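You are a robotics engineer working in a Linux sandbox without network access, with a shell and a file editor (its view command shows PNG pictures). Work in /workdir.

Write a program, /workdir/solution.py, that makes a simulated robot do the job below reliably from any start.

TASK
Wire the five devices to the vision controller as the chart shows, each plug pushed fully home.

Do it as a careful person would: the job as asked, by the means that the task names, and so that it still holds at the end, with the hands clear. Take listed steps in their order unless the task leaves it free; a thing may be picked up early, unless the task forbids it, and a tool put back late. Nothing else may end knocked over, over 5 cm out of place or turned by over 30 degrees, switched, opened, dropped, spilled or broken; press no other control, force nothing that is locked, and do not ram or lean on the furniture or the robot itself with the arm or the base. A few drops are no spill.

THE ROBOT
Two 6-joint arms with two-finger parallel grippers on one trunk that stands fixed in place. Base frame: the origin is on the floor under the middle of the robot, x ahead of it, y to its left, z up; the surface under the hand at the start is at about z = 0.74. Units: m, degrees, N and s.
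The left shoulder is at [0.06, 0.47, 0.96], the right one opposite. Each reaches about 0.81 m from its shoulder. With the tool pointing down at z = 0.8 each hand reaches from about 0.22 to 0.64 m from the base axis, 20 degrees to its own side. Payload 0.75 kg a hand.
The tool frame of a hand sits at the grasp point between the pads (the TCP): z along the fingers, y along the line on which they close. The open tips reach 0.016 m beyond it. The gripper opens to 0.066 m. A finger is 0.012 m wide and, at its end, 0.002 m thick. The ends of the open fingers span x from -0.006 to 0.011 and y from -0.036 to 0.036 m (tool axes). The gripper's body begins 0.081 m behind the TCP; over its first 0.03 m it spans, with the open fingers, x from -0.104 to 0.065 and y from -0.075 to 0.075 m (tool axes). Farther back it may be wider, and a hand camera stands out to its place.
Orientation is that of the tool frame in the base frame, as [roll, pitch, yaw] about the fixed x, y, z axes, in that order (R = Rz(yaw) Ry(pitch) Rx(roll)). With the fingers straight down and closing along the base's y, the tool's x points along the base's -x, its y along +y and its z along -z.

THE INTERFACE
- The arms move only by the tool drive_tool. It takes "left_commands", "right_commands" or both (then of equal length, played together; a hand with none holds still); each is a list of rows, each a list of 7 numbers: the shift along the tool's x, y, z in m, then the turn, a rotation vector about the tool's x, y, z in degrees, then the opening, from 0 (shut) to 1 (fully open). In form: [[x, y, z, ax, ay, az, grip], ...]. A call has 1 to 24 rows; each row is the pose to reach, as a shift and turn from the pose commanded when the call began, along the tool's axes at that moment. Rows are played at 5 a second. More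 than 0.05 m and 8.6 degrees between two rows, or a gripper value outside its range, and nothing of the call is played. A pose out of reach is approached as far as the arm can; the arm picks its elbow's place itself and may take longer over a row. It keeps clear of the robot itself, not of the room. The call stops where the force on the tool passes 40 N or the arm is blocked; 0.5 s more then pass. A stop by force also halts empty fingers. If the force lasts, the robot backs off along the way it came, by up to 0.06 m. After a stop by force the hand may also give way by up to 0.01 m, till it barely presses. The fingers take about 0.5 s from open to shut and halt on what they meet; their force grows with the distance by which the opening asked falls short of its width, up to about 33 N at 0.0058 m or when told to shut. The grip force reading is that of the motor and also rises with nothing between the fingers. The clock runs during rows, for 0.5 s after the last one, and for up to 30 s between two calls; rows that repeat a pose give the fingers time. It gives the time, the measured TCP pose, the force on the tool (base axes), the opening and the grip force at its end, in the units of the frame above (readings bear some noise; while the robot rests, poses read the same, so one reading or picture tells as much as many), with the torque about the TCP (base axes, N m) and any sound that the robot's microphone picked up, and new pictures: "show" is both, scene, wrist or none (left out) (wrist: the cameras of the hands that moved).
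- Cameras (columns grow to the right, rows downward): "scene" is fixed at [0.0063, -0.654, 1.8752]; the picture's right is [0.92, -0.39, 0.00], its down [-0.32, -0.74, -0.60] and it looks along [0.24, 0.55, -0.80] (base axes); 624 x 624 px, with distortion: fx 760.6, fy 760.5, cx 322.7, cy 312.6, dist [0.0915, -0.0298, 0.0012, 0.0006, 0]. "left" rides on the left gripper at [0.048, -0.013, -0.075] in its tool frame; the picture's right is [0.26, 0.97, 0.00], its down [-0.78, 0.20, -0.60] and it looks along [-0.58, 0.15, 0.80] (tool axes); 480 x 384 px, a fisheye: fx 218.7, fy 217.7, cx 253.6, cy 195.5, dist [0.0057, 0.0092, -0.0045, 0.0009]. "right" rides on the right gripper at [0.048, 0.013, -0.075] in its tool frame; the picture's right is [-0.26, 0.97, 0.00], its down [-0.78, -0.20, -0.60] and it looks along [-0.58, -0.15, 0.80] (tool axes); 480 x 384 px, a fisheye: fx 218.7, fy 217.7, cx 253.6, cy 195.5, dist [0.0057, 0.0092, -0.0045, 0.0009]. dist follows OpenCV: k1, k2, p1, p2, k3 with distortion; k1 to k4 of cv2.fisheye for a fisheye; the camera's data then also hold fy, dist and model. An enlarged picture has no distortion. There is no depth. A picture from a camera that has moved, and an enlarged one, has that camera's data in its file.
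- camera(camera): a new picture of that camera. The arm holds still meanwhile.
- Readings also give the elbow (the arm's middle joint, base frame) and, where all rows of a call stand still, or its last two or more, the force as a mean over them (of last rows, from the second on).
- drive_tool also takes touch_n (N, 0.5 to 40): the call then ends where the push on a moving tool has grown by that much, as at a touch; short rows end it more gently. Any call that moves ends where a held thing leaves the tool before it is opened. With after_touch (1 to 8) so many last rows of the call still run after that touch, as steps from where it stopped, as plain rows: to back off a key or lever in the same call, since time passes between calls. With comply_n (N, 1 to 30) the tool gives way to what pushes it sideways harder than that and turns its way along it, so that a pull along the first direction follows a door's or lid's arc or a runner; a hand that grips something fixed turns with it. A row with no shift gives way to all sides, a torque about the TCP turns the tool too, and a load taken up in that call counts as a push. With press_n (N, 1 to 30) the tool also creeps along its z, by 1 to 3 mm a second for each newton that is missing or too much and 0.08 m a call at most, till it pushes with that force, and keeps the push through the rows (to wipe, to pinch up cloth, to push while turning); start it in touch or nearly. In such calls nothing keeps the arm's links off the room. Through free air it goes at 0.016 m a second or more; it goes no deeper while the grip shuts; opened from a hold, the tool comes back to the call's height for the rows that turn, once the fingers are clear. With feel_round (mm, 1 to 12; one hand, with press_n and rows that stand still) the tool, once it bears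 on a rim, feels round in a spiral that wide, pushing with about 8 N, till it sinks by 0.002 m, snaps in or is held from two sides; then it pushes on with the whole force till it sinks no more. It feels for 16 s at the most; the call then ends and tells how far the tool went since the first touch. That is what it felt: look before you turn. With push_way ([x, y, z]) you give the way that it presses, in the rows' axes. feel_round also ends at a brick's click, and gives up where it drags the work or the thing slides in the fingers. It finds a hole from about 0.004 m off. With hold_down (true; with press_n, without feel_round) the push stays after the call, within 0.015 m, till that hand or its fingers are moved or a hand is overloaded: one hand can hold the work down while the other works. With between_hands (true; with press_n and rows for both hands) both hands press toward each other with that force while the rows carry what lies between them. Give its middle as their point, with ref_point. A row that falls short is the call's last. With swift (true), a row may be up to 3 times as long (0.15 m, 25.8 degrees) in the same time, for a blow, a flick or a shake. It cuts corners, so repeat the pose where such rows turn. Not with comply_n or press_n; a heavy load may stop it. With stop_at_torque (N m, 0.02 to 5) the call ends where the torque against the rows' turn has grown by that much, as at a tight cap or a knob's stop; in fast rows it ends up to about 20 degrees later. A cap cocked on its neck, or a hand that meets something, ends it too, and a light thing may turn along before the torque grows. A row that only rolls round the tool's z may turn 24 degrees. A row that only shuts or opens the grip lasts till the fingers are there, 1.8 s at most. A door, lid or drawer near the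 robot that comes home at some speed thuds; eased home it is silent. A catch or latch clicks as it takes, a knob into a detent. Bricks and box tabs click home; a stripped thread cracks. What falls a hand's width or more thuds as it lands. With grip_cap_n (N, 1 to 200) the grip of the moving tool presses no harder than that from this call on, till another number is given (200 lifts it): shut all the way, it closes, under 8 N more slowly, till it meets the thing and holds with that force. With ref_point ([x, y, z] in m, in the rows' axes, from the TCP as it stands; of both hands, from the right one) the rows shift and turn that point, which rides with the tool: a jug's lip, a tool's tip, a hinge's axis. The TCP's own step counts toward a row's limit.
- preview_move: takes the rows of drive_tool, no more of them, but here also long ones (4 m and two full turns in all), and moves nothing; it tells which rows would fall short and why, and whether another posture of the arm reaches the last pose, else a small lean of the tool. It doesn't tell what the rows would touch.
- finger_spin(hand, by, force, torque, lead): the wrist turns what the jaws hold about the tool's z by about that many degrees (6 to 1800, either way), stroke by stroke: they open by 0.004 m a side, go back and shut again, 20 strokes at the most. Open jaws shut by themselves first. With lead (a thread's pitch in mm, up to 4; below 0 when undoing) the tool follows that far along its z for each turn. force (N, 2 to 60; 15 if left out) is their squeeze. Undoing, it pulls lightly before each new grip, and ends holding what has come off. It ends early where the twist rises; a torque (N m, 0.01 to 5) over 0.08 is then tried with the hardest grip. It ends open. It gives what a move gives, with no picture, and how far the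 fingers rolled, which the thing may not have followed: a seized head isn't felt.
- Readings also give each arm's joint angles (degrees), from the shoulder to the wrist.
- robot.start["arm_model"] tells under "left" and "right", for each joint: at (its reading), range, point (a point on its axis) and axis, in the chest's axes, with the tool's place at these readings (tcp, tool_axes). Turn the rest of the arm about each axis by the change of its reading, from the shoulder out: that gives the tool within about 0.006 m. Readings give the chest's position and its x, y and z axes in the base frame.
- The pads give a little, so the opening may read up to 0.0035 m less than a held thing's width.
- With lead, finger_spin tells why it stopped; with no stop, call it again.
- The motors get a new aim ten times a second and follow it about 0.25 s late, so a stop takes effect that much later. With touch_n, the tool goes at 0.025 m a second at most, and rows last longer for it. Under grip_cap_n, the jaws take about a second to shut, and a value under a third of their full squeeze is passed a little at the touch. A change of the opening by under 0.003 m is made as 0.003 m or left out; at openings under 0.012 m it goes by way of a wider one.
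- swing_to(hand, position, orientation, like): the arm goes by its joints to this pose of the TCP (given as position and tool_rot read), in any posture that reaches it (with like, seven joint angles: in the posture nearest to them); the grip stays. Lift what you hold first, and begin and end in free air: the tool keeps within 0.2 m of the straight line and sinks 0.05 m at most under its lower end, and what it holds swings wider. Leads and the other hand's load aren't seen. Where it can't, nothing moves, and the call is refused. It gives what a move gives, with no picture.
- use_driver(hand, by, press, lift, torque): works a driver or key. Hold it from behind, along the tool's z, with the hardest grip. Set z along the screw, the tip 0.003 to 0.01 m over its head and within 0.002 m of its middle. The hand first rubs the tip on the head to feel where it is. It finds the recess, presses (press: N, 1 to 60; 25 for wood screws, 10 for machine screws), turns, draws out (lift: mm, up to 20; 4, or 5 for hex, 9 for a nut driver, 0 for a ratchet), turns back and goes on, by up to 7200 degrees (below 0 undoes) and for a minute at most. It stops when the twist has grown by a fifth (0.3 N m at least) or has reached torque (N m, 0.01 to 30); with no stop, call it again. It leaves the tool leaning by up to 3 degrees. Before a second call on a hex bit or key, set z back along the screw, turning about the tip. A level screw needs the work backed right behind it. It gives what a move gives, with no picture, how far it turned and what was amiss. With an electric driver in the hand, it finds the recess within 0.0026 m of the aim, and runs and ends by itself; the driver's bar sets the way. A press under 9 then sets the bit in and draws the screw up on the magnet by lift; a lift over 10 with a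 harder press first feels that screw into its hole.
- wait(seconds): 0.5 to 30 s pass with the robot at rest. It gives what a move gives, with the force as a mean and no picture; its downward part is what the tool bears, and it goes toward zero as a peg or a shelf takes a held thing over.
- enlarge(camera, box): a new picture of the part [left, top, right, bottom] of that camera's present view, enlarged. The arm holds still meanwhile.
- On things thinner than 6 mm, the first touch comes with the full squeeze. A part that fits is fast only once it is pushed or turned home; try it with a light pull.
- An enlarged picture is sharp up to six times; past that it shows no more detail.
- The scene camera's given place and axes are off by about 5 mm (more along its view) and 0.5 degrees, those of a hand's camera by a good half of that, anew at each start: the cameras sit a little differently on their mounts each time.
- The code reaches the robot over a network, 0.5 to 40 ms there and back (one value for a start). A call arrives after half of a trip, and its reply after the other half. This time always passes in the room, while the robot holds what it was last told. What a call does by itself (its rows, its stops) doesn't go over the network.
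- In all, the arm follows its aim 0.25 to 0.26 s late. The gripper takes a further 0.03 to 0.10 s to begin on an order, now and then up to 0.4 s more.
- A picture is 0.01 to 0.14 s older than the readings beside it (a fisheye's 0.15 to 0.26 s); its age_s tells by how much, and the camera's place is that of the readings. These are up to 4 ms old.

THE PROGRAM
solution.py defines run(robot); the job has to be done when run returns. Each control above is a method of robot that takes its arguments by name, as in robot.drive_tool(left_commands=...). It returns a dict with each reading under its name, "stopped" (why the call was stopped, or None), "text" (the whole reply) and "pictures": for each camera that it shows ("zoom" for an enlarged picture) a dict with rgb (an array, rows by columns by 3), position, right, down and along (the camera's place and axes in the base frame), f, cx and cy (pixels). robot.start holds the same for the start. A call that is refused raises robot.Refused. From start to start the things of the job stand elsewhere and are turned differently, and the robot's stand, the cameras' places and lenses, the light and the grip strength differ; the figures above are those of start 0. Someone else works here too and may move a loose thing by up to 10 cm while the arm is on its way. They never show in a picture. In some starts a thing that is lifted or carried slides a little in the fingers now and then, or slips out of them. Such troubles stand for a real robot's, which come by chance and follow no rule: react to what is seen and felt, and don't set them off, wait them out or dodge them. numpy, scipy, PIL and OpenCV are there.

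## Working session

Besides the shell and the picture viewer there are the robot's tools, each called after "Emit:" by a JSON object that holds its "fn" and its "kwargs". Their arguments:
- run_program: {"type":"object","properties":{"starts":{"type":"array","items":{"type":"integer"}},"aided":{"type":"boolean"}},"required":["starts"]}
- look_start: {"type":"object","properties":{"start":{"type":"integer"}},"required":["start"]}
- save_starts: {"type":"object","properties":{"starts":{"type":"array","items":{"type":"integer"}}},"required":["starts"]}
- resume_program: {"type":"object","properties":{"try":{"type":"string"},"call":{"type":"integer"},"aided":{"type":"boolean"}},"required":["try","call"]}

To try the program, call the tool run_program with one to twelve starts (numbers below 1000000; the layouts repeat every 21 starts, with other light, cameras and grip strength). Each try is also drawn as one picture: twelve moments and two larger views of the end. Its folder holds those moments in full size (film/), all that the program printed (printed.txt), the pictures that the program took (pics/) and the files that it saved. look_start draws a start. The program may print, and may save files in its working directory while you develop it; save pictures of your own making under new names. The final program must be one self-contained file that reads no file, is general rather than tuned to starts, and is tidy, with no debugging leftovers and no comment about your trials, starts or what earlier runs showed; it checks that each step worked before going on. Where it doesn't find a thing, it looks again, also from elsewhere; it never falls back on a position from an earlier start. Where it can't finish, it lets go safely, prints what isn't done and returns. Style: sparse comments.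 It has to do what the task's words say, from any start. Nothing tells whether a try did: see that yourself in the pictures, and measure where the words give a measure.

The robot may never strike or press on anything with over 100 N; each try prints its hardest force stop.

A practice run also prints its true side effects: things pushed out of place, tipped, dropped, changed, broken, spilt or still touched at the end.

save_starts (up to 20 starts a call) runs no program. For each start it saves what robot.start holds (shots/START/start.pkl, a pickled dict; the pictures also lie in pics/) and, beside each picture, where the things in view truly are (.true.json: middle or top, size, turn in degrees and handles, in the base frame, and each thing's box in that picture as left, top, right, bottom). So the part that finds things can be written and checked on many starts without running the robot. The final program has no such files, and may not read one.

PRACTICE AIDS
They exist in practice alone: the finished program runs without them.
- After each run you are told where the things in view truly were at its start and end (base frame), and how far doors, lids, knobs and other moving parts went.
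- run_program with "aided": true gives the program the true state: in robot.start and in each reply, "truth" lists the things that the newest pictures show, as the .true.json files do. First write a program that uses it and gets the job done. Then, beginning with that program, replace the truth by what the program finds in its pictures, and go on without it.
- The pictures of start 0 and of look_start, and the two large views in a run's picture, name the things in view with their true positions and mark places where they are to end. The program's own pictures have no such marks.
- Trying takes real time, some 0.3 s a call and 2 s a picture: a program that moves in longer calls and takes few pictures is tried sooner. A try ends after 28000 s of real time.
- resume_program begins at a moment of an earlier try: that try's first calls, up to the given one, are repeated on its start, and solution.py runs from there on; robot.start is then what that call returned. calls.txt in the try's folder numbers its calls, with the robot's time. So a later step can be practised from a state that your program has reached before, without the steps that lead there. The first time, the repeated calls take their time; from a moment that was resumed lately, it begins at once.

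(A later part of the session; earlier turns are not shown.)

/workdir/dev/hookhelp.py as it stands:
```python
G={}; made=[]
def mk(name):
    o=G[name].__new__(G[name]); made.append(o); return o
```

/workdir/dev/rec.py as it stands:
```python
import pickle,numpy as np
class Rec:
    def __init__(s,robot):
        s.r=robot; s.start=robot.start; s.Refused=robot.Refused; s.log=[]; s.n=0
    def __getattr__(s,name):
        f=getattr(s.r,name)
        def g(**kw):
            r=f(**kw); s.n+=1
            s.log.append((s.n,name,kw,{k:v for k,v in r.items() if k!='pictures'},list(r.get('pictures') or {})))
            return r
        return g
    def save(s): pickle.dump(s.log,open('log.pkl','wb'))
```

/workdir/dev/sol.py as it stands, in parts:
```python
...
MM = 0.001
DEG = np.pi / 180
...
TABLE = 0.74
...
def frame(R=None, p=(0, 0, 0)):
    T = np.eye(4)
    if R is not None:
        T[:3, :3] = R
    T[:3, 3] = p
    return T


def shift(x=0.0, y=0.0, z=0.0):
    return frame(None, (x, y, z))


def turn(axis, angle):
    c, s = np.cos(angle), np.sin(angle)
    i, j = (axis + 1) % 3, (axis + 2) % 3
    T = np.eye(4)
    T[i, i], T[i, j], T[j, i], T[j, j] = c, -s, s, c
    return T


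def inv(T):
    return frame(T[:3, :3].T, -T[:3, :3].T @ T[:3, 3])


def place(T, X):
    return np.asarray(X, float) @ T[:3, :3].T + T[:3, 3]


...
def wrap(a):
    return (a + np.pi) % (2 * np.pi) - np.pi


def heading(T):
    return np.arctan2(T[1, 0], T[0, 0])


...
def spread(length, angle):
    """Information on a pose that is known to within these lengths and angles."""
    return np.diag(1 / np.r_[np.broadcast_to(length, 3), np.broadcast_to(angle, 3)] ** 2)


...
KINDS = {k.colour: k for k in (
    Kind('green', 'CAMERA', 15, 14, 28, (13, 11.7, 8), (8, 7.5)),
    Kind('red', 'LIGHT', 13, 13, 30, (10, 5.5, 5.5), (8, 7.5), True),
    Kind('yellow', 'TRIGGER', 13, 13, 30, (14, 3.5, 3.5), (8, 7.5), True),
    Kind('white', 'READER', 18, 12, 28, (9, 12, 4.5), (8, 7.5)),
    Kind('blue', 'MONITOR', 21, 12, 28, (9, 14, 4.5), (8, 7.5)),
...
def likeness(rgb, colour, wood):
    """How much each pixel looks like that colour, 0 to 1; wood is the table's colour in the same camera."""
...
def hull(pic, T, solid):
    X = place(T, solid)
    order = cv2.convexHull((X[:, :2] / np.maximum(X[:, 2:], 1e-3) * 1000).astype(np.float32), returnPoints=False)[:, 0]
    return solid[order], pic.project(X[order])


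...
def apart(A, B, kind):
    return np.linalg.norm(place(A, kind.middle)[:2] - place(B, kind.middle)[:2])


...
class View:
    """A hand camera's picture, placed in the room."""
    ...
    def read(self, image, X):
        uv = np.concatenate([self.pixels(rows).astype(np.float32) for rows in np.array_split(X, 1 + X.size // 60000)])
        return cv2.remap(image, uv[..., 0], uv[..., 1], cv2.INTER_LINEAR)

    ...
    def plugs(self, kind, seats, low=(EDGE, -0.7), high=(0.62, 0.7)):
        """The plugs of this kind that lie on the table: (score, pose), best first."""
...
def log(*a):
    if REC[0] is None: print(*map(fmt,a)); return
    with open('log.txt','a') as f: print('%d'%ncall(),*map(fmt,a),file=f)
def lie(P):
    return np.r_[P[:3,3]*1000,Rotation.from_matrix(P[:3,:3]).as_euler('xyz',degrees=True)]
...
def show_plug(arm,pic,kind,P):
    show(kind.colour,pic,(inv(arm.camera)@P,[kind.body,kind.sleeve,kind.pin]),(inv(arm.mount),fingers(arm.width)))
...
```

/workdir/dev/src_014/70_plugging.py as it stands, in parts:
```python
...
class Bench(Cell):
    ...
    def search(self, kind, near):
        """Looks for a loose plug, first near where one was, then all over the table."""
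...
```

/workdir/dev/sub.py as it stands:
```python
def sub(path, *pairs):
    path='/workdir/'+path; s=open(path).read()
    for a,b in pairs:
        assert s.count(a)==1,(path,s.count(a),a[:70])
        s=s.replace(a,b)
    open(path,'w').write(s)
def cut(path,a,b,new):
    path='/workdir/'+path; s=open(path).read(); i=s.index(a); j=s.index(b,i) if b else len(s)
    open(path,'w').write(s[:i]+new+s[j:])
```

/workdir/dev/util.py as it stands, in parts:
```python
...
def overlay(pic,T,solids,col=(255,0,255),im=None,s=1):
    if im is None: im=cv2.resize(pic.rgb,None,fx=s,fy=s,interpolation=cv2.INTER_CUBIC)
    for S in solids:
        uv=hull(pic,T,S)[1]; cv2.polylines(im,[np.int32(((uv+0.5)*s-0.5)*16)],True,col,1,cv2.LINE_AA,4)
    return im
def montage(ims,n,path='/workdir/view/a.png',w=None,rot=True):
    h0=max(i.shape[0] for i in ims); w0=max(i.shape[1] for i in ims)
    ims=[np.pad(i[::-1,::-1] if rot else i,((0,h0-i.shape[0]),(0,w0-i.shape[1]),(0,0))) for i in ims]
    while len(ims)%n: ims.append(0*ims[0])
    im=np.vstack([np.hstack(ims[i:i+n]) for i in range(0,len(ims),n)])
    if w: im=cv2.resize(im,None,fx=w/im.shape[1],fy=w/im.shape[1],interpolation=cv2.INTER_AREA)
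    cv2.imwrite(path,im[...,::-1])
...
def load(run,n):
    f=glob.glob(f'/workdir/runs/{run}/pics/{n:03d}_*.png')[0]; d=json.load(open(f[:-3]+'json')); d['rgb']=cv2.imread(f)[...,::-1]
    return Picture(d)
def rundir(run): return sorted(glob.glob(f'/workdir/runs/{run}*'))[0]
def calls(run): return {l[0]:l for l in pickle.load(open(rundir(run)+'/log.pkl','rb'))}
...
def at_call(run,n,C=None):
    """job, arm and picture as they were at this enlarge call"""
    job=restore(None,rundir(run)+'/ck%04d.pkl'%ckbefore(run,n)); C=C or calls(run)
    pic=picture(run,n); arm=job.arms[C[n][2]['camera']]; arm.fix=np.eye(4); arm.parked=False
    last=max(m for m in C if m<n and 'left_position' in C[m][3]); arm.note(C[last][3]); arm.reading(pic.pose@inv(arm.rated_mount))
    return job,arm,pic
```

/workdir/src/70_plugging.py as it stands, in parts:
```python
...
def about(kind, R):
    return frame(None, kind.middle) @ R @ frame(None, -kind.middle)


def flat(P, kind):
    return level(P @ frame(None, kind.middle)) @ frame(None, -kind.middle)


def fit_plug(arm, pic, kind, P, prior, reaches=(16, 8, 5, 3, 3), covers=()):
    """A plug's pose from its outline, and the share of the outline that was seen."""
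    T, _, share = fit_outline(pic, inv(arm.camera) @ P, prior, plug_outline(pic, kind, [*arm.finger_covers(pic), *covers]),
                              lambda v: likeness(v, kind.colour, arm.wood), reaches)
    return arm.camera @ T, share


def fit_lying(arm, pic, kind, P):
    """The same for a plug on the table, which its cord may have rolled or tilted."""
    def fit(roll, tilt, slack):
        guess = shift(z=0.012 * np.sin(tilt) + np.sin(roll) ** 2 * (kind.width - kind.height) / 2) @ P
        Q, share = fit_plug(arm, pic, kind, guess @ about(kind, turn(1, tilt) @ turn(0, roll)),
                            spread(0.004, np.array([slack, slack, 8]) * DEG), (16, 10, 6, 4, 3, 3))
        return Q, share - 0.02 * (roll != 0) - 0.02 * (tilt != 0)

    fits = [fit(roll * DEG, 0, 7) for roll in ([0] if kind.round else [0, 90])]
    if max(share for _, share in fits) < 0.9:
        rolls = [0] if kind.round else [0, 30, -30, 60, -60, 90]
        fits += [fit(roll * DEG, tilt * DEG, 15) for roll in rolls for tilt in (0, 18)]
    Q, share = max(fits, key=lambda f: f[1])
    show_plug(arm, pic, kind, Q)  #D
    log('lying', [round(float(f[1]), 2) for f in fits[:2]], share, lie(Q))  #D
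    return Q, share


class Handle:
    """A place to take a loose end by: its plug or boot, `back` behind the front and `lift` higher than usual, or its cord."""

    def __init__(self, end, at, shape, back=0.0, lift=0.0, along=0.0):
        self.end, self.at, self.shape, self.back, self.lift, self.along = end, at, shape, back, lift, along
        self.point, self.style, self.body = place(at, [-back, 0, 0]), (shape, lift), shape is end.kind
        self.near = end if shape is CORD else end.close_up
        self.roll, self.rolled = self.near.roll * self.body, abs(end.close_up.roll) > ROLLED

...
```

View /workdir/view/a.png

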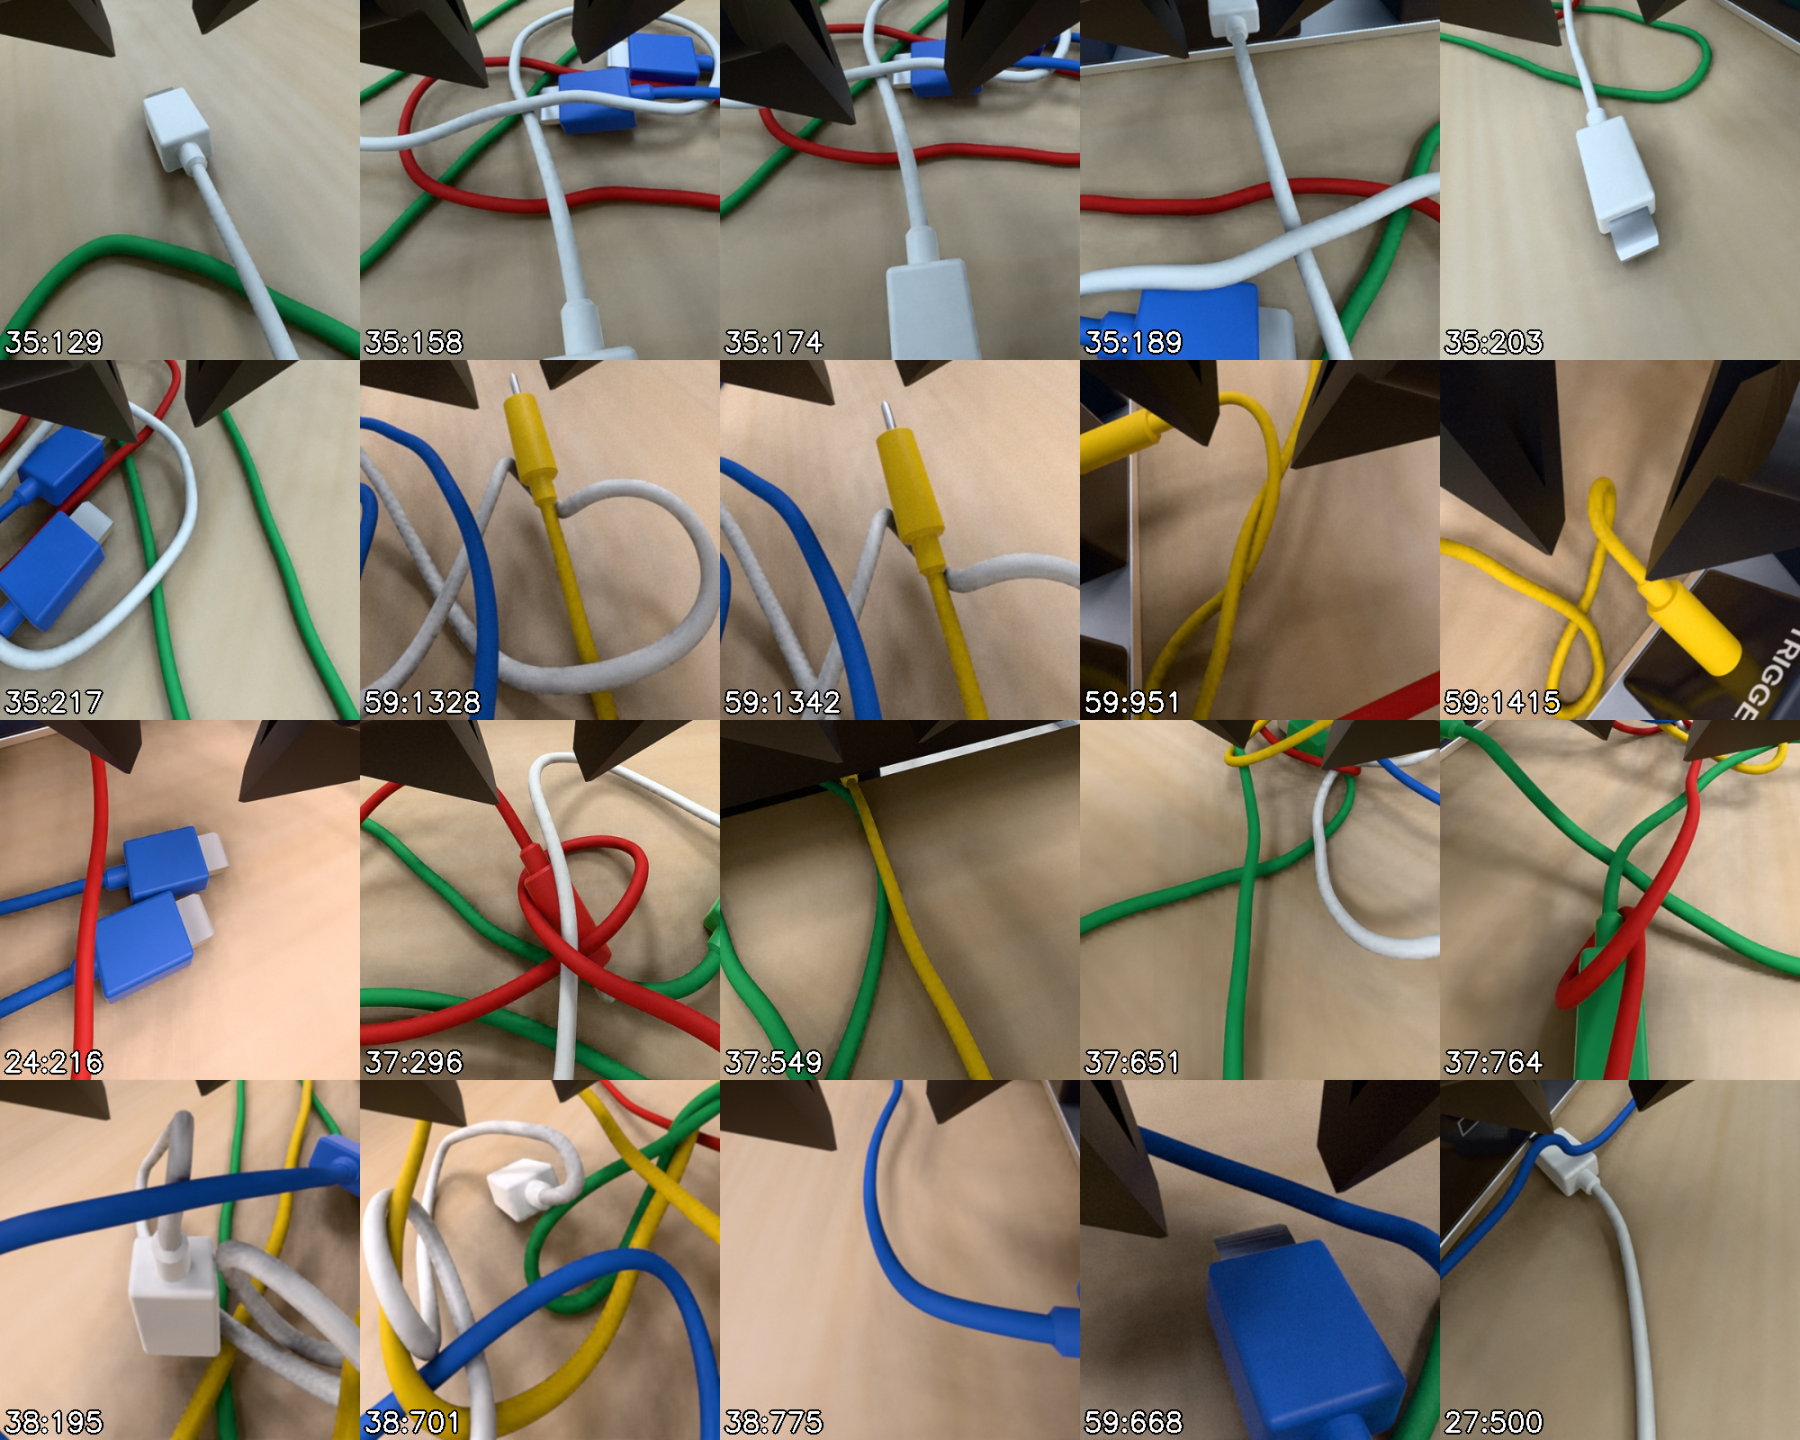

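```bash
cd /workdir/dev; cat > t61.py <<'E'
# dataset of first close looks at plugs
from util import *
import re,gc
out=[]
for d in sorted(glob.glob('/workdir/runs/027_start*')+glob.glob('/workdir/runs/030_start*')+glob.glob('/workdir/runs/021_start*')):
    run=os.path.basename(d)
    if not os.path.exists(d+'/log.pkl'): continue
    C=calls(run); plan=None
    L=open(d+'/log.txt').read().splitlines()
    for i,l in enumerate(L):
        p=l.split()
        if p[1] in('PLUG','MOVE','PASS'):
            plan=p[2],list(map(float,re.search(r'\[(.*?)\]',l).group(1).split()))
        elif p[1]=='lying' and plan:
            share=float(l.split(']')[1].split()[0]); n=int(p[0]); col,(x,y,yaw)=plan; plan=None
            if share<0.88:
                try: job,arm,pic=at_call(run+'/'[:0],n,C) if rundir(run)==d else (None,)*3
                except Exception as e: print(run,n,'ERR',e); continue
                if job is None: continue
                seats=job.seats(KINDS[col]); arm.cell=None; arm.lens=None; pic.gray=None
                out.append(dict(run=run,n=n,col=col,P=shift(x*MM,y*MM,TABLE+KINDS[col].height/2)@turn(2,yaw*DEG),arm=arm,pic=pic,rig=job.rig,seats=seats,share=share,gone=' gone' in L[i+1],line=l))
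                del job; gc.collect()
    print(run,len(out),flush=True)
pickle.dump(out,open('looks.pkl','wb'))
E
time python3 t61.py | tail -4; ls -la looks.pkl; grep -h ' lying' /workdir/runs/0{21,27,30}_start*/log.txt | python3 -c "
import sys,numpy as np
A=np.array([[float(l.split(']')[1].split()[0])]+list(map(float,l.split('[')[2].split(']')[0].split())) for l in sys.stdin])
A=A[A[:,0]>0.6]; print(len(A)); print(np.histogram(A[:,5],[-90,-20,-10,10,20,30,90])); print(np.histogram(A[:,3],[730,742,750,754,758,765,800]))"
```

```text
030_start34 186
030_start35 199
030_start36 201
030_start59 229
-rw-r--r-- 1 agent agent 158810416 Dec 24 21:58 looks.pkl
1333
(array([   0,   11, 1229,   62,   27,    4]), array([-90, -20, -10,  10,  20,  30,  90]))
(array([  53, 1249,   22,    7,    2,    0]), array([730, 742, 750, 754, 758, 765, 800]))
real	0m20.781s
user	0m16.708s
sys	0m3.234s
```

```bash
cd /workdir/dev; cat > e.py <<'E'
from sub import *
cut('src/70_plugging.py','def fit_lying(','class Handle:','''def likely_lies(arm, pic, kind, P, rises):
    """Poses round P, raised by one of these shifts, rolled and tilted, at which the plug's shape best covers its colour."""
    like = np.pad(cv2.resize(likeness(pic.rgb, kind.colour, arm.wood), None, fx=0.25, fy=0.25, interpolation=cv2.INTER_AREA), 12, 'edge')
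    back, shifts, lies = inv(arm.camera), np.stack(np.meshgrid(*[np.arange(-12, 13)] * 2), -1), []

    def paint(T, *solids):
        image = np.zeros(np.array(like.shape) - 24, np.uint8)
        for solid in solids:
            cv2.fillConvexPoly(image, np.int32(4 * (hull(pic, T, solid)[1] - 1.5)), 1, shift=4)
        return image

    for rise, yaw, tilt, roll in product(rises, (0, -14, 14), (0, -18, 18, 36), [0] if kind.round else (0, 45, -45, 90)):
        T = back @ frame(None, rise) @ P @ about(kind, turn(2, yaw * DEG) @ turn(1, tilt * DEG) @ turn(0, roll * DEG))
        body, whole = paint(T, kind.body, kind.sleeve), paint(T, kind.body, kind.sleeve, kind.stub, kind.pin)
        rim = cv2.dilate(body, np.ones((9, 9), np.uint8)) > whole
        if rim.any():
            score = cv2.matchTemplate(like, np.float32(body / body.sum() - rim / rim.sum()), cv2.TM_CCORR)
            score = score - 0.004 * np.linalg.norm(shifts, axis=-1)
            by = 4 * shifts.reshape(-1, 2)[score.argmax()] / pic.f * place(T, kind.middle)[2]
            lies.append((score.max(), arm.camera @ shift(*by) @ T))
    return [Q for _, Q in sorted(lies, key=lambda lie: -lie[0])[:8]]


def fit_lying(arm, pic, kind, guesses, rises=((0, 0, 0),)):
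    """A plug's pose near one of the guesses and its share of outline; its cord may have rolled, tilted or raised it."""
    def fit(guess, slack):
        Q, share = fit_plug(arm, pic, kind, guess, spread(0.004, np.array([slack, slack, 8]) * DEG), (16, 10, 6, 4, 3, 3))
        return Q, share - 0.03 * (slack > 7)

    fits = [fit(guess, 7) for guess in guesses]
    if max(share for _, share in fits) < 0.9:
        fits += [fit(guess, 15) for guess in likely_lies(arm, pic, kind, flat(guesses[-1], kind), rises)]
    Q, share = max(fits, key=lambda f: f[1])
    show_plug(arm, pic, kind, Q)  #D
    log('lying', [round(float(f[1]), 2) for f in fits[:len(guesses)]], share, lie(Q))  #D
    return Q, share


''')
E
cp -r ../src src_030; python3 e.py; cd ..; python3 build.py; cd dev; cat > t62.py <<'E'
from util import *
import sol
sol.log=lambda *a:0
D=pickle.load(open('looks.pkl','rb')); ims=[]; R=[]
for d in D:
    pic,arm,P,kind=d['pic'],d['arm'],d['P'],KINDS[d['col']]; pic.gray=pic.rgb.astype(np.float32).mean(2)
    view=View(arm,pic,d['rig']); middle=place(P,kind.middle)[:2]; t=time.time()
    found=[Q for _,Q in view.plugs(kind,d['seats'],middle-0.035,middle+0.035) if apart(P,Q,kind)<0.025 and abs(wrap(heading(Q)-heading(P)))<35*DEG]
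    eye=np.array([0.29,0.22*np.sign(P[1,3]),1.245]); ray=(eye-P[:3,3])/(eye-P[:3,3])[2]
    Q,share=fit_lying(arm,pic,kind,found[:1]+[P],np.outer([0.001,0.007,0.014,0.022,0.031],ray))
    old=np.array(list(map(float,d['line'].split('[')[2].split(']')[0].split())))
    R.append((d['share'],share,d['gone'],len(found)))
    if abs(share-d['share'])>0.08 or d['gone'] and share>0.45:
        print(d['run'],d['n'],d['col'],'gone' if d['gone'] else '',len(found),'%.2f -> %.2f'%(d['share'],share),old[2:5],lie(Q)[2:5],'%.1fs'%(time.time()-t))
        im=overlay(pic,inv(arm.camera)@Q,[kind.body,kind.sleeve,kind.pin])[::-1,::-1].copy(); t='%s:%d %.2f>%.2f'%(d['run'].split('start')[1],d['n'],d['share'],share)
        cv2.putText(im,t,(4,470),0,1.1,(0,0,0),6); cv2.putText(im,t,(4,470),0,1.1,(255,255,255),2); ims.append(im)
pickle.dump(ims,open('/tmp/ims.pkl','wb'))
R=np.array(R); print(len(R),R[:,:2].mean(0))
E
time python3 t62.py
```

```text
Traceback (most recent call last):
  File "/workdir/dev/t62.py", line 10, in <module>
    Q,share=fit_lying(arm,pic,kind,found[:1]+[P],np.outer([0.001,0.007,0.014,0.022,0.031],ray))
            ~~~~~~~~~^^^^^^^^^^^^^^^^^^^^^^^^^^^^^^^^^^^^^^^^^^^^^^^^^^^^^^^^^^^^^^^^^^^^^^^^^^
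  File "/workdir/dev/sol.py", line 1236, in fit_lying
    fits += [fit(guess, 15) for guess in likely_lies(arm, pic, kind, flat(guesses[-1], kind), rises)]
                                         ~~~~~~~~~~~^^^^^^^^^^^^^^^^^^^^^^^^^^^^^^^^^^^^^^^^^^^^^^^^
  File "/workdir/dev/sol.py", line 1221, in likely_lies
    score = cv2.matchTemplate(like, np.float32(body / body.sum() - rim / rim.sum()), cv2.TM_CCORR)
cv2.error: OpenCV(4.12.0) /io/opencv/modules/imgproc/src/templmatch.cpp:1168: error: (-215:Assertion failed) (depth == CV_8U || depth == CV_32F) && type == _templ.type() && _img.dims() <= 2 in function 'matchTemplate'


real	0m1.580s
user	0m1.518s
sys	0m0.248s
```

```bash
cd /workdir/dev; cat > e.py <<'E'
from sub import *
sub('src/70_plugging.py',('''    like = np.pad(cv2.resize(likeness(pic.rgb, kind.colour, arm.wood), None, fx=0.25, fy=0.25, interpolation=cv2.INTER_AREA), 12, 'edge')
''','''    like = cv2.resize(likeness(pic.rgb, kind.colour, arm.wood), None, fx=0.25, fy=0.25, interpolation=cv2.INTER_AREA)
    padded = np.pad(np.float32(like), 12, 'edge')
'''),("np.zeros(np.array(like.shape) - 24, np.uint8)","np.zeros(like.shape, np.uint8)"),("cv2.matchTemplate(like, np.float32(body / body.sum()","cv2.matchTemplate(padded, np.float32(body / body.sum()"))
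E
python3 e.py; cd ..; python3 build.py; cd dev; time python3 t62.py
```

```text
021_start11 528 white gone 0 0.45 -> 0.97 [747.  -19.1  29.2] [743.87 -26.61  43.56] 2.0s
021_start14 49 white gone 0 0.34 -> 0.71 [749.8  94.7  -0.2] [775.47 -10.38  38.17] 1.9s
021_start16 188 red  1 0.72 -> 0.83 [744.8  14.2  -9. ] [742.82  -3.52  -2.52] 1.1s
021_start16 316 yellow  0 0.78 -> 0.68 [744.9 -10.2  17.4] [755.01  -9.6   24.55] 0.8s
021_start16 330 yellow  1 0.78 -> 0.65 [744.2 -13.5  20.9] [742.66   2.77  13.89] 1.0s
021_start16 344 yellow  1 0.78 -> 0.57 [744.5  -9.6  16.2] [753.26   6.52  26.76] 1.0s
021_start17 111 white  1 0.67 -> 0.76 [746.1 -74.4   5.2] [748.52 101.64   8.87] 2.1s
021_start17 663 white  1 0.48 -> 0.60 [747.   71.3  15.2] [745.92  65.51  28.6 ] 1.9s
021_start17 686 white  1 0.57 -> 0.90 [746.1  87.7  -0.5] [746.94  91.05   1.52] 2.1s
021_start17 746 white  1 0.77 -> 0.87 [747.4 -88.1  -0.5] [747.34  91.68   0.46] 2.1s
021_start4 190 blue  1 0.86 -> 0.78 [742.4  -0.3  13. ] [739.53  -1.2    8.36] 2.0s
021_start7 281 blue  1 0.72 -> 0.83 [747.8  87.7  -2. ] [749.14  90.71   2.25] 2.1s
021_start8 469 yellow  1 0.86 -> 0.97 [743.5  -4.6  23.2] [747.76  -3.77  26.69] 1.0s
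021_start8 676 blue  1 0.69 -> 0.93 [748.7  89.8  -0.8] [749.56  89.75  -1.23] 2.2s
027_start24 216 blue gone 0 0.31 -> 0.60 [746.6  67.8  23.3] [742.48  31.52  35.96] 2.1s
027_start24 222 blue  1 0.36 -> 0.46 [748.2 -61.8  23. ] [739.69 -37.27  17.52] 2.1s
027_start24 228 blue gone 1 0.34 -> 0.51 [744.4 -16.2  33.4] [752.34 -11.99  39.18] 2.1s
027_start24 240 blue  1 0.42 -> 0.52 [745.8 -64.3  26.3] [738.7  -51.54  41.39] 2.1s
027_start24 254 blue  1 0.40 -> 0.60 [744.7 -49.6  29.3] [741.03   3.09  20.32] 2.2s
027_start28 69 white  1 0.75 -> 0.88 [749.1 -67.1  -4.2] [742.4    0.55  -0.03] 1.9s
027_start31 369 green  1 0.36 -> 0.51 [745.2 -54.8  23. ] [760.08 -35.51  19.82] 2.2s
027_start37 296 red gone 0 0.41 -> 0.59 [743.2 -10.3  26.6] [740.87 -20.88  39.25] 1.2s
027_start38 121 white  1 0.74 -> 0.66 [745.8 -16.7  -0.6] [747.7  -10.71   5.71] 2.2s
027_start38 127 white  1 0.75 -> 0.66 [745.3 -16.7  -0.6] [747.18 -10.8    5.63] 2.3s
027_start38 145 white  1 0.54 -> 0.66 [748.4 -66.   -5.1] [743.79  -0.06   0.1 ] 2.1s
027_start38 195 white gone 0 0.27 -> 0.45 [749.1  43.1  25.1] [764.81 100.43  35.2 ] 2.5s
027_start38 203 white gone 0 0.18 -> 0.42 [752.2 103.   -6.9] [761.28 -48.48  36.97] 2.5s
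027_start38 210 white gone 0 0.36 -> 0.45 [748.7  95.2  20.7] [777.91  95.54   1.26] 2.7s
027_start38 701 white gone 0 0.56 -> 0.90 [745.4   0.6  34.5] [743.75  -0.05  34.59] 2.5s
027_start38 716 white gone 0 0.51 -> 0.53 [752.2   7.   36.6] [742.81   9.61  33.63] 2.1s
027_start38 729 white gone 0 0.10 -> 0.43 [747.8  88.1  -4.6] [749.3  -27.88  41.12] 2.3s
027_start38 742 white gone 0 0.35 -> 0.68 [747.8  95.6  16.3] [777.74  -9.    39.89] 1.7s
027_start38 787 white gone 0 0.26 -> 0.37 [745.8   1.4  19.6] [763.61  84.85  17.83] 1.8s
030_start25 61 white  1 0.83 -> 0.93 [743.    0.3  10.7] [742.9   -0.08  11.98] 2.1s
030_start27 500 white gone 0 0.15 -> 0.38 [751.6  89.3   1.5] [757.68  50.73  31.9 ] 2.0s
030_start33 414 yellow gone 0 0.00 -> 0.91 [746.5  -0.    0. ] [764.06  -1.07  -1.58] 1.0s
030_start35 129 white gone 0 0.55 -> 0.52 [745.5   0.4  10.5] [745.17   2.27   5.38] 2.2s
030_start35 136 white gone 0 0.55 -> 0.55 [746.2   0.4   3.1] [746.07   0.44   2.82] 2.2s
030_start35 143 white gone 0 0.54 -> 0.52 [746.3   3.1   5.1] [749.07   3.09   6.36] 2.2s
030_start35 203 white gone 0 0.54 -> 0.56 [743.5  44.6  -0.2] [745.91   8.19 -14.69] 2.2s
030_start35 232 white gone 0 0.00 -> 0.22 [746.   0.   0.] [772.65  16.    40.16] 2.0s
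030_start59 582 blue gone 0 0.00 -> 0.36 [746.   0.   0.] [769.89 -38.24  40.24] 2.0s
030_start59 1238 green  1 0.83 -> 0.56 [744.5  22.5  -0.4] [753.23  89.96  16.61] 2.1s
030_start59 1328 yellow gone 0 0.26 -> 0.94 [753.3  -6.9  14.8] [769.8    1.47 -18.59] 1.0s
030_start59 1335 yellow gone 0 0.25 -> 0.95 [746.   -8.6  -8.4] [770.91   5.39 -20.15] 1.0s
030_start59 1342 yellow gone 1 0.34 -> 0.53 [750.9  -0.9   6.8] [765.39   4.8  -19.03] 1.0s
030_start59 1349 yellow gone 1 0.30 -> 0.70 [747.8   0.9   0.8] [764.63  13.58  -8.25] 1.0s
030_start59 1356 yellow gone 1 0.32 -> 0.71 [749.1   1.2   1.2] [767.02  -5.42 -19.55] 1.0s
030_start59 1370 yellow gone 0 0.26 -> 0.54 [745.5  -0.2  -1.4] [740.25  -5.21  27.72] 0.6s
229 [0.7  0.74]
real	7m7.389s
user	7m3.813s
sys	0m3.667s
```

```bash
cd /workdir/dev; cat > t63.py <<'E'
from util import *
ims=pickle.load(open('/tmp/ims.pkl','rb'))
sel=[1,3,5,14,18,20,28,29,31,35,36,39,42,45,46,48]
out=[ims[i] for i in sel]
D=pickle.load(open('looks.pkl','rb'))
for d in D:
    if (d['run'],d['n']) in (('030_start35',129),('030_start35',203),('030_start59',1238),('021_start16',344)):
        L=likeness(d['pic'].rgb,d['col'],d['arm'].wood); out.append(np.uint8(np.repeat(L[::-1,::-1,None],3,2)*255)); print(d['run'],d['n'],d['arm'].wood,d['pic'].rgb[240,60],d['pic'].rgb[100,400])
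montage(out,5,rot=False,w=1800)
E
python3 t63.py
```

```text
021_start16 344 [205. 165. 130.] [163 131 101] [191 158 127]
030_start35 129 [177. 172. 154.] [179 177 167] [10 39 10]
030_start35 203 [177. 172. 154.] [169 161 142] [197 194 177]
030_start59 1238 [201. 171. 144.] [67 52 31] [154 125  98]
```

View /workdir/view/a.png

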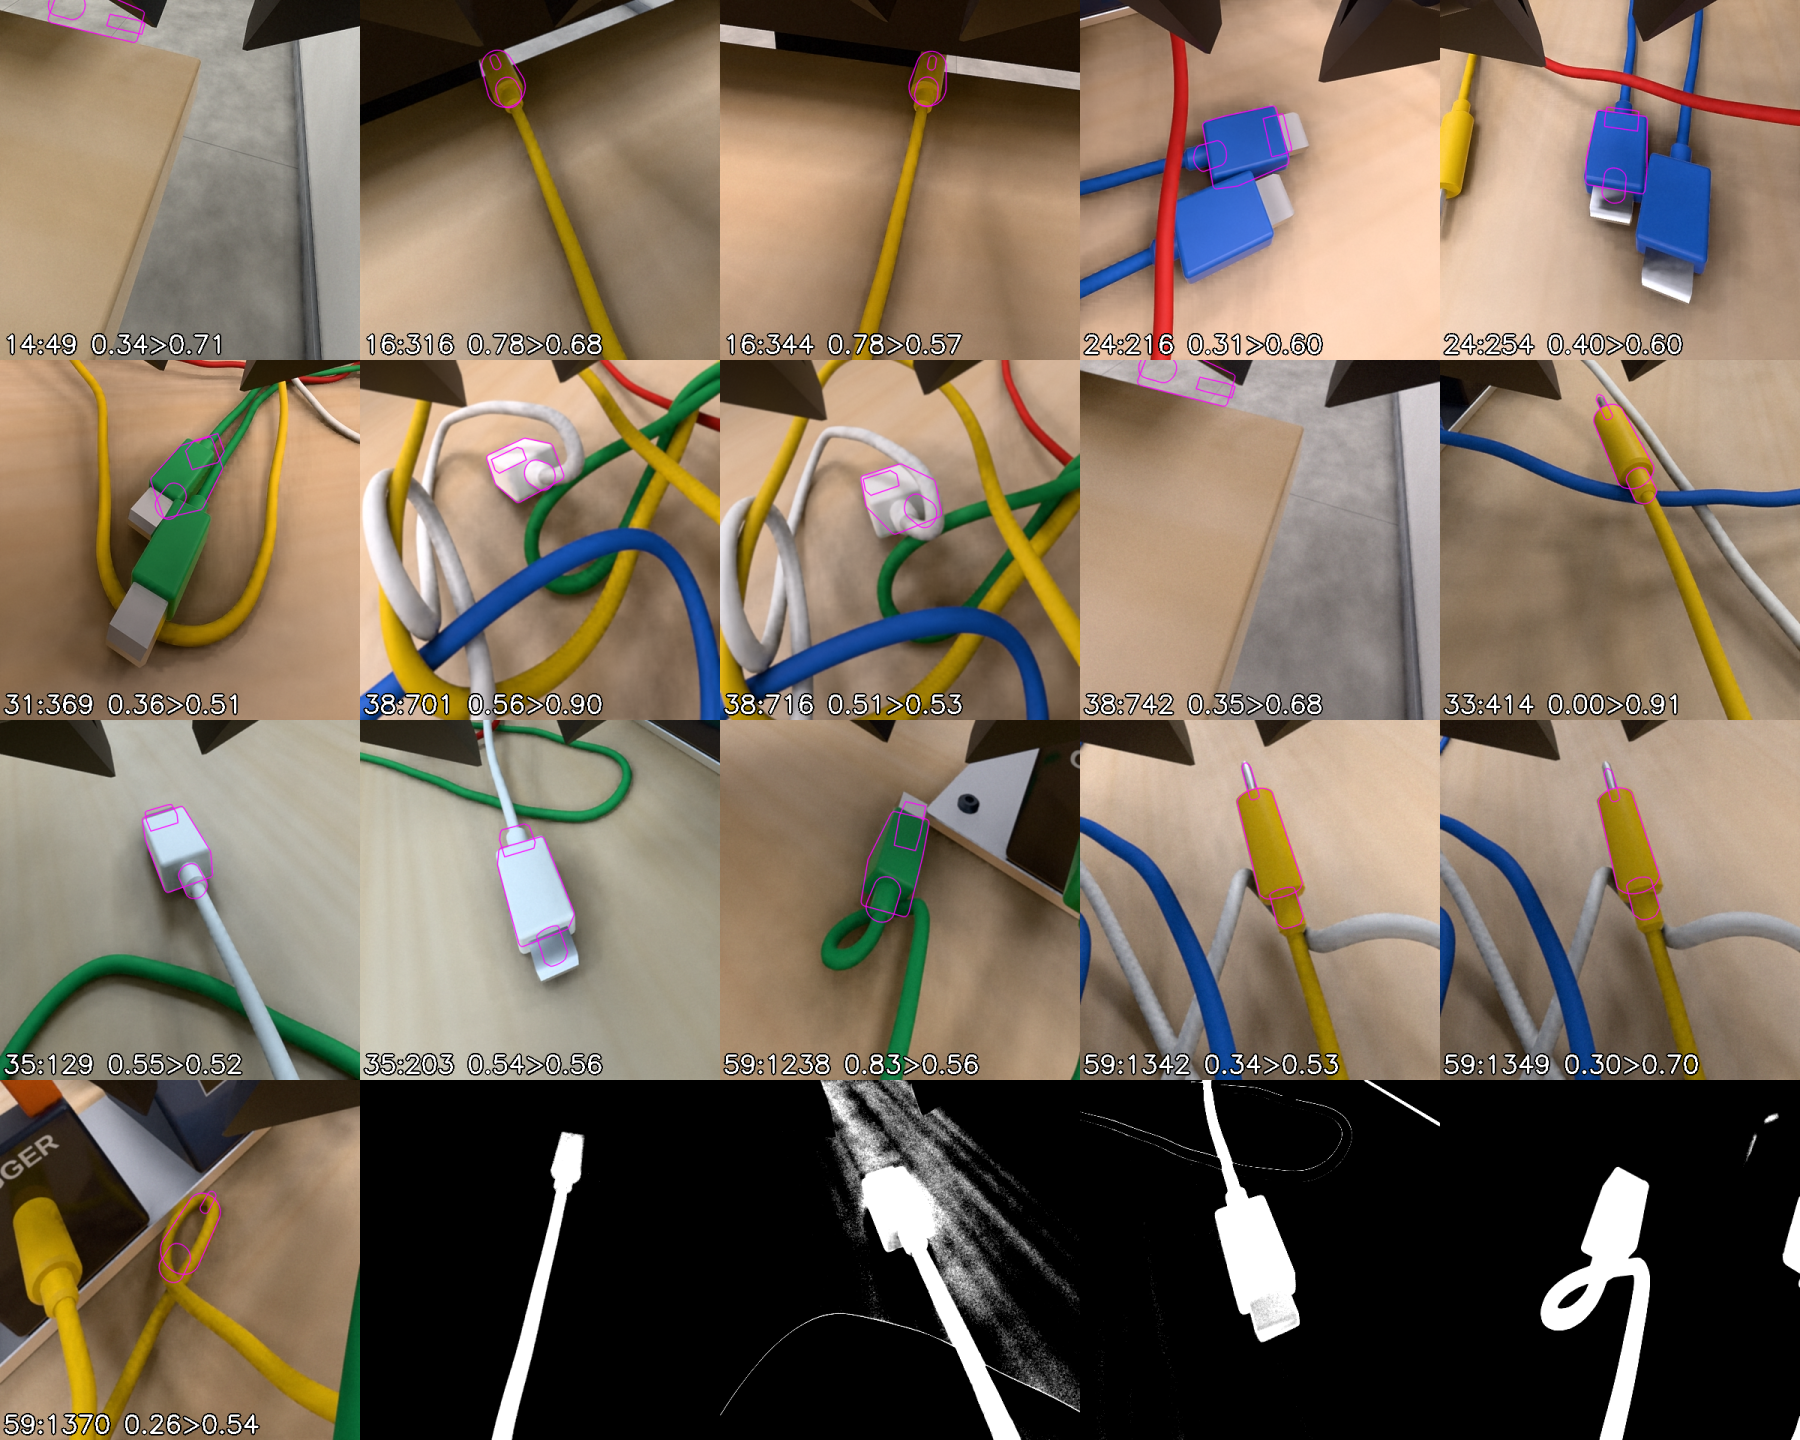

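```bash
cd /workdir/dev; cat > t64.py <<'E'
from util import *
import sol,hookhelp
class Up(pickle.Unpickler):
    def persistent_load(s,k): return KINDS.get(k)
rows=[]
for f in sorted(glob.glob('/workdir/runs/0[23][0178]_start*/k*_close_white.pkl')):
    try: pic,cam,wood,covers,P=Up(open(f,'rb')).load()
    except Exception as e: continue
    k=KINDS['white']; T=inv(cam)@P
    m=np.zeros(pic.rgb.shape[:2],np.uint8); cv2.fillConvexPoly(m,np.int32(hull(pic,T,k.body)[1]),1)
    w=m.copy()
    for S in (k.sleeve,k.stub,k.pin): cv2.fillConvexPoly(w,np.int32(hull(pic,T,S)[1]),1)
    inner=(m>0)&(cv2.erode(m,np.ones((25,25),np.uint8))==0)&(cv2.erode(m,np.ones((7,7),np.uint8))>0)
    outer=(cv2.dilate(m,np.ones((41,41),np.uint8))>0)&(cv2.dilate(w,np.ones((11,11),np.uint8))==0)
    rgb=cv2.blur(pic.rgb,(3,3)).astype(float); r,g,b=np.moveaxis(rgb,-1,0); top=rgb.max(2); v=(r-b)/(top+0.5*wood[1])
    outer&=(top>0.5*wood[1])&(r>=g-10)&(g>=b-5)&(r-g<70)
    if inner.sum()<50 or outer.sum()<50: continue
    rows.append((f.split('/')[3],(wood[0]-wood[2])/(wood[0]+0.5*wood[1]),*np.percentile(v[inner],[50,85,95]),*np.percentile(v[outer],[5,15,50])))
import collections
G=collections.defaultdict(list)
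for r in rows: G[(r[0],round(r[1],3))].append(r[2:])
for (run,w),v in sorted(G.items(),key=lambda i:i[0][1]):
    if run[:3] in ('028','030') or w<0.2: print(run,w,len(v),np.round(np.mean(v,0),3).tolist(),'thr %.3f %.3f'%(0.6*w-0.025,0.8*w-0.015))
E
python3 t64.py
```

```text
030_start35 0.087 3 [-0.119, -0.039, -0.013, 0.055, 0.061, 0.08] thr 0.027 0.055
021_start8 0.118 2 [-0.071, -0.002, 0.022, 0.09, 0.102, 0.119] thr 0.046 0.079
021_start8 0.147 2 [-0.072, 0.008, 0.031, 0.121, 0.125, 0.132] thr 0.063 0.103
021_start7 0.149 1 [-0.098, -0.035, -0.006, 0.092, 0.096, 0.117] thr 0.064 0.104
030_start30 0.15 1 [-0.056, 0.037, 0.051, 0.097, 0.101, 0.112] thr 0.065 0.105
028_start30 0.151 1 [-0.055, 0.039, 0.053, 0.098, 0.102, 0.114] thr 0.066 0.106
030_start36 0.151 1 [-0.032, 0.044, 0.054, 0.069, 0.081, 0.138] thr 0.066 0.106
028_start36 0.156 1 [-0.041, 0.014, 0.024, 0.112, 0.136, 0.143] thr 0.069 0.110
028_start35 0.159 4 [-0.072, 0.019, 0.04, 0.12, 0.133, 0.143] thr 0.070 0.112
030_start59 0.161 3 [-0.006, 0.051, 0.067, 0.067, 0.128, 0.145] thr 0.072 0.114
030_start35 0.162 2 [-0.058, -0.001, 0.018, 0.11, 0.134, 0.149] thr 0.072 0.115
028_start59 0.163 4 [-0.019, 0.036, 0.052, 0.091, 0.124, 0.137] thr 0.073 0.115
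021_start7 0.164 2 [-0.056, 0.015, 0.034, 0.175, 0.184, 0.197] thr 0.073 0.116
021_start4 0.166 2 [-0.031, 0.017, 0.034, 0.114, 0.132, 0.175] thr 0.075 0.118
021_start0 0.171 1 [-0.021, 0.045, 0.067, 0.132, 0.164, 0.174] thr 0.078 0.122
027_start26 0.173 2 [-0.024, 0.048, 0.066, 0.138, 0.147, 0.158] thr 0.079 0.123
028_start26 0.173 2 [-0.025, 0.05, 0.066, 0.141, 0.147, 0.156] thr 0.079 0.123
021_start16 0.175 3 [0.001, 0.066, 0.081, 0.166, 0.172, 0.183] thr 0.080 0.125
030_start27 0.177 7 [-0.014, 0.054, 0.077, 0.146, 0.158, 0.17] thr 0.081 0.127
027_start31 0.179 2 [-0.013, 0.043, 0.061, 0.144, 0.153, 0.169] thr 0.082 0.128
027_start24 0.181 3 [-0.013, 0.042, 0.056, 0.134, 0.151, 0.162] thr 0.084 0.130
028_start27 0.182 3 [0.004, 0.07, 0.1, 0.154, 0.162, 0.17] thr 0.084 0.131
021_start15 0.184 4 [-0.002, 0.065, 0.08, 0.169, 0.175, 0.189] thr 0.085 0.132
027_start37 0.185 1 [-0.019, 0.045, 0.066, 0.141, 0.146, 0.162] thr 0.086 0.133
027_start39 0.187 4 [0.009, 0.076, 0.095, 0.14, 0.161, 0.171] thr 0.087 0.135
021_start2 0.188 3 [-0.031, 0.039, 0.056, 0.106, 0.124, 0.164] thr 0.088 0.135
030_start36 0.192 2 [0.004, 0.055, 0.062, 0.155, 0.16, 0.168] thr 0.090 0.139
027_start29 0.194 2 [0.0, 0.051, 0.061, 0.173, 0.187, 0.211] thr 0.091 0.140
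027_start37 0.194 5 [0.007, 0.062, 0.091, 0.116, 0.137, 0.177] thr 0.091 0.140
021_start11 0.196 3 [0.008, 0.07, 0.086, 0.166, 0.178, 0.197] thr 0.093 0.142
021_start4 0.196 1 [-0.03, 0.052, 0.06, 0.189, 0.196, 0.204] thr 0.093 0.142
027_start32 0.196 3 [0.015, 0.093, 0.115, 0.103, 0.163, 0.18] thr 0.093 0.142
027_start38 0.196 6 [0.018, 0.093, 0.115, 0.062, 0.112, 0.199] thr 0.093 0.142
030_start34 0.196 2 [0.016, 0.085, 0.116, 0.181, 0.187, 0.196] thr 0.093 0.142
030_start34 0.197 1 [-0.013, 0.114, 0.129, 0.124, 0.141, 0.16] thr 0.093 0.143
027_start22 0.198 2 [0.006, 0.068, 0.081, 0.164, 0.17, 0.181] thr 0.094 0.143
028_start36 0.199 1 [0.02, 0.072, 0.081, 0.16, 0.164, 0.171] thr 0.094 0.144
030_start59 0.199 2 [0.009, 0.081, 0.119, 0.186, 0.19, 0.2] thr 0.094 0.144
028_start34 0.2 1 [-0.013, 0.111, 0.128, 0.127, 0.142, 0.158] thr 0.095 0.145
030_start33 0.2 2 [0.008, 0.069, 0.085, 0.17, 0.177, 0.186] thr 0.095 0.145
028_start34 0.201 2 [0.006, 0.097, 0.13, 0.18, 0.186, 0.193] thr 0.096 0.146
028_start33 0.205 2 [0.012, 0.069, 0.085, 0.168, 0.176, 0.188] thr 0.098 0.149
030_start25 0.205 3 [0.031, 0.088, 0.119, 0.127, 0.17, 0.203] thr 0.098 0.149
028_start25 0.214 4 [0.022, 0.069, 0.094, 0.192, 0.196, 0.212] thr 0.103 0.156
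028_start26 0.214 1 [0.005, 0.088, 0.099, 0.181, 0.185, 0.197] thr 0.103 0.156
028_start40 0.214 2 [0.023, 0.082, 0.103, 0.173, 0.182, 0.192] thr 0.103 0.156
030_start27 0.218 1 [0.004, 0.073, 0.079, 0.186, 0.191, 0.202] thr 0.106 0.159
028_start27 0.222 1 [0.004, 0.073, 0.079, 0.188, 0.193, 0.204] thr 0.108 0.163
030_start30 0.223 3 [0.052, 0.109, 0.123, 0.193, 0.223, 0.236] thr 0.109 0.163
028_start30 0.229 3 [0.046, 0.148, 0.17, 0.154, 0.209, 0.234] thr 0.112 0.168
030_start23 0.231 1 [0.044, 0.107, 0.118, 0.188, 0.204, 0.214] thr 0.114 0.170
028_start40 0.232 2 [0.012, 0.056, 0.074, 0.217, 0.247, 0.258] thr 0.114 0.171
028_start23 0.235 1 [0.044, 0.109, 0.122, 0.184, 0.192, 0.212] thr 0.116 0.173
030_start25 0.239 1 [0.039, 0.108, 0.113, 0.244, 0.251, 0.263] thr 0.118 0.176
030_start23 0.24 1 [0.036, 0.125, 0.139, 0.189, 0.197, 0.212] thr 0.119 0.177
028_start23 0.241 1 [0.041, 0.124, 0.139, 0.19, 0.198, 0.213] thr 0.120 0.178
030_start21 0.247 1 [0.039, 0.112, 0.124, 0.227, 0.232, 0.244] thr 0.123 0.183
028_start25 0.248 2 [0.033, 0.09, 0.104, 0.21, 0.256, 0.276] thr 0.124 0.183
028_start21 0.253 1 [0.041, 0.12, 0.14, 0.226, 0.23, 0.241] thr 0.127 0.187
030_start21 0.267 1 [0.095, 0.172, 0.185, 0.277, 0.28, 0.291] thr 0.135 0.199
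028_start21 0.273 1 [0.091, 0.151, 0.16, 0.112, 0.268, 0.28] thr 0.139 0.203
```

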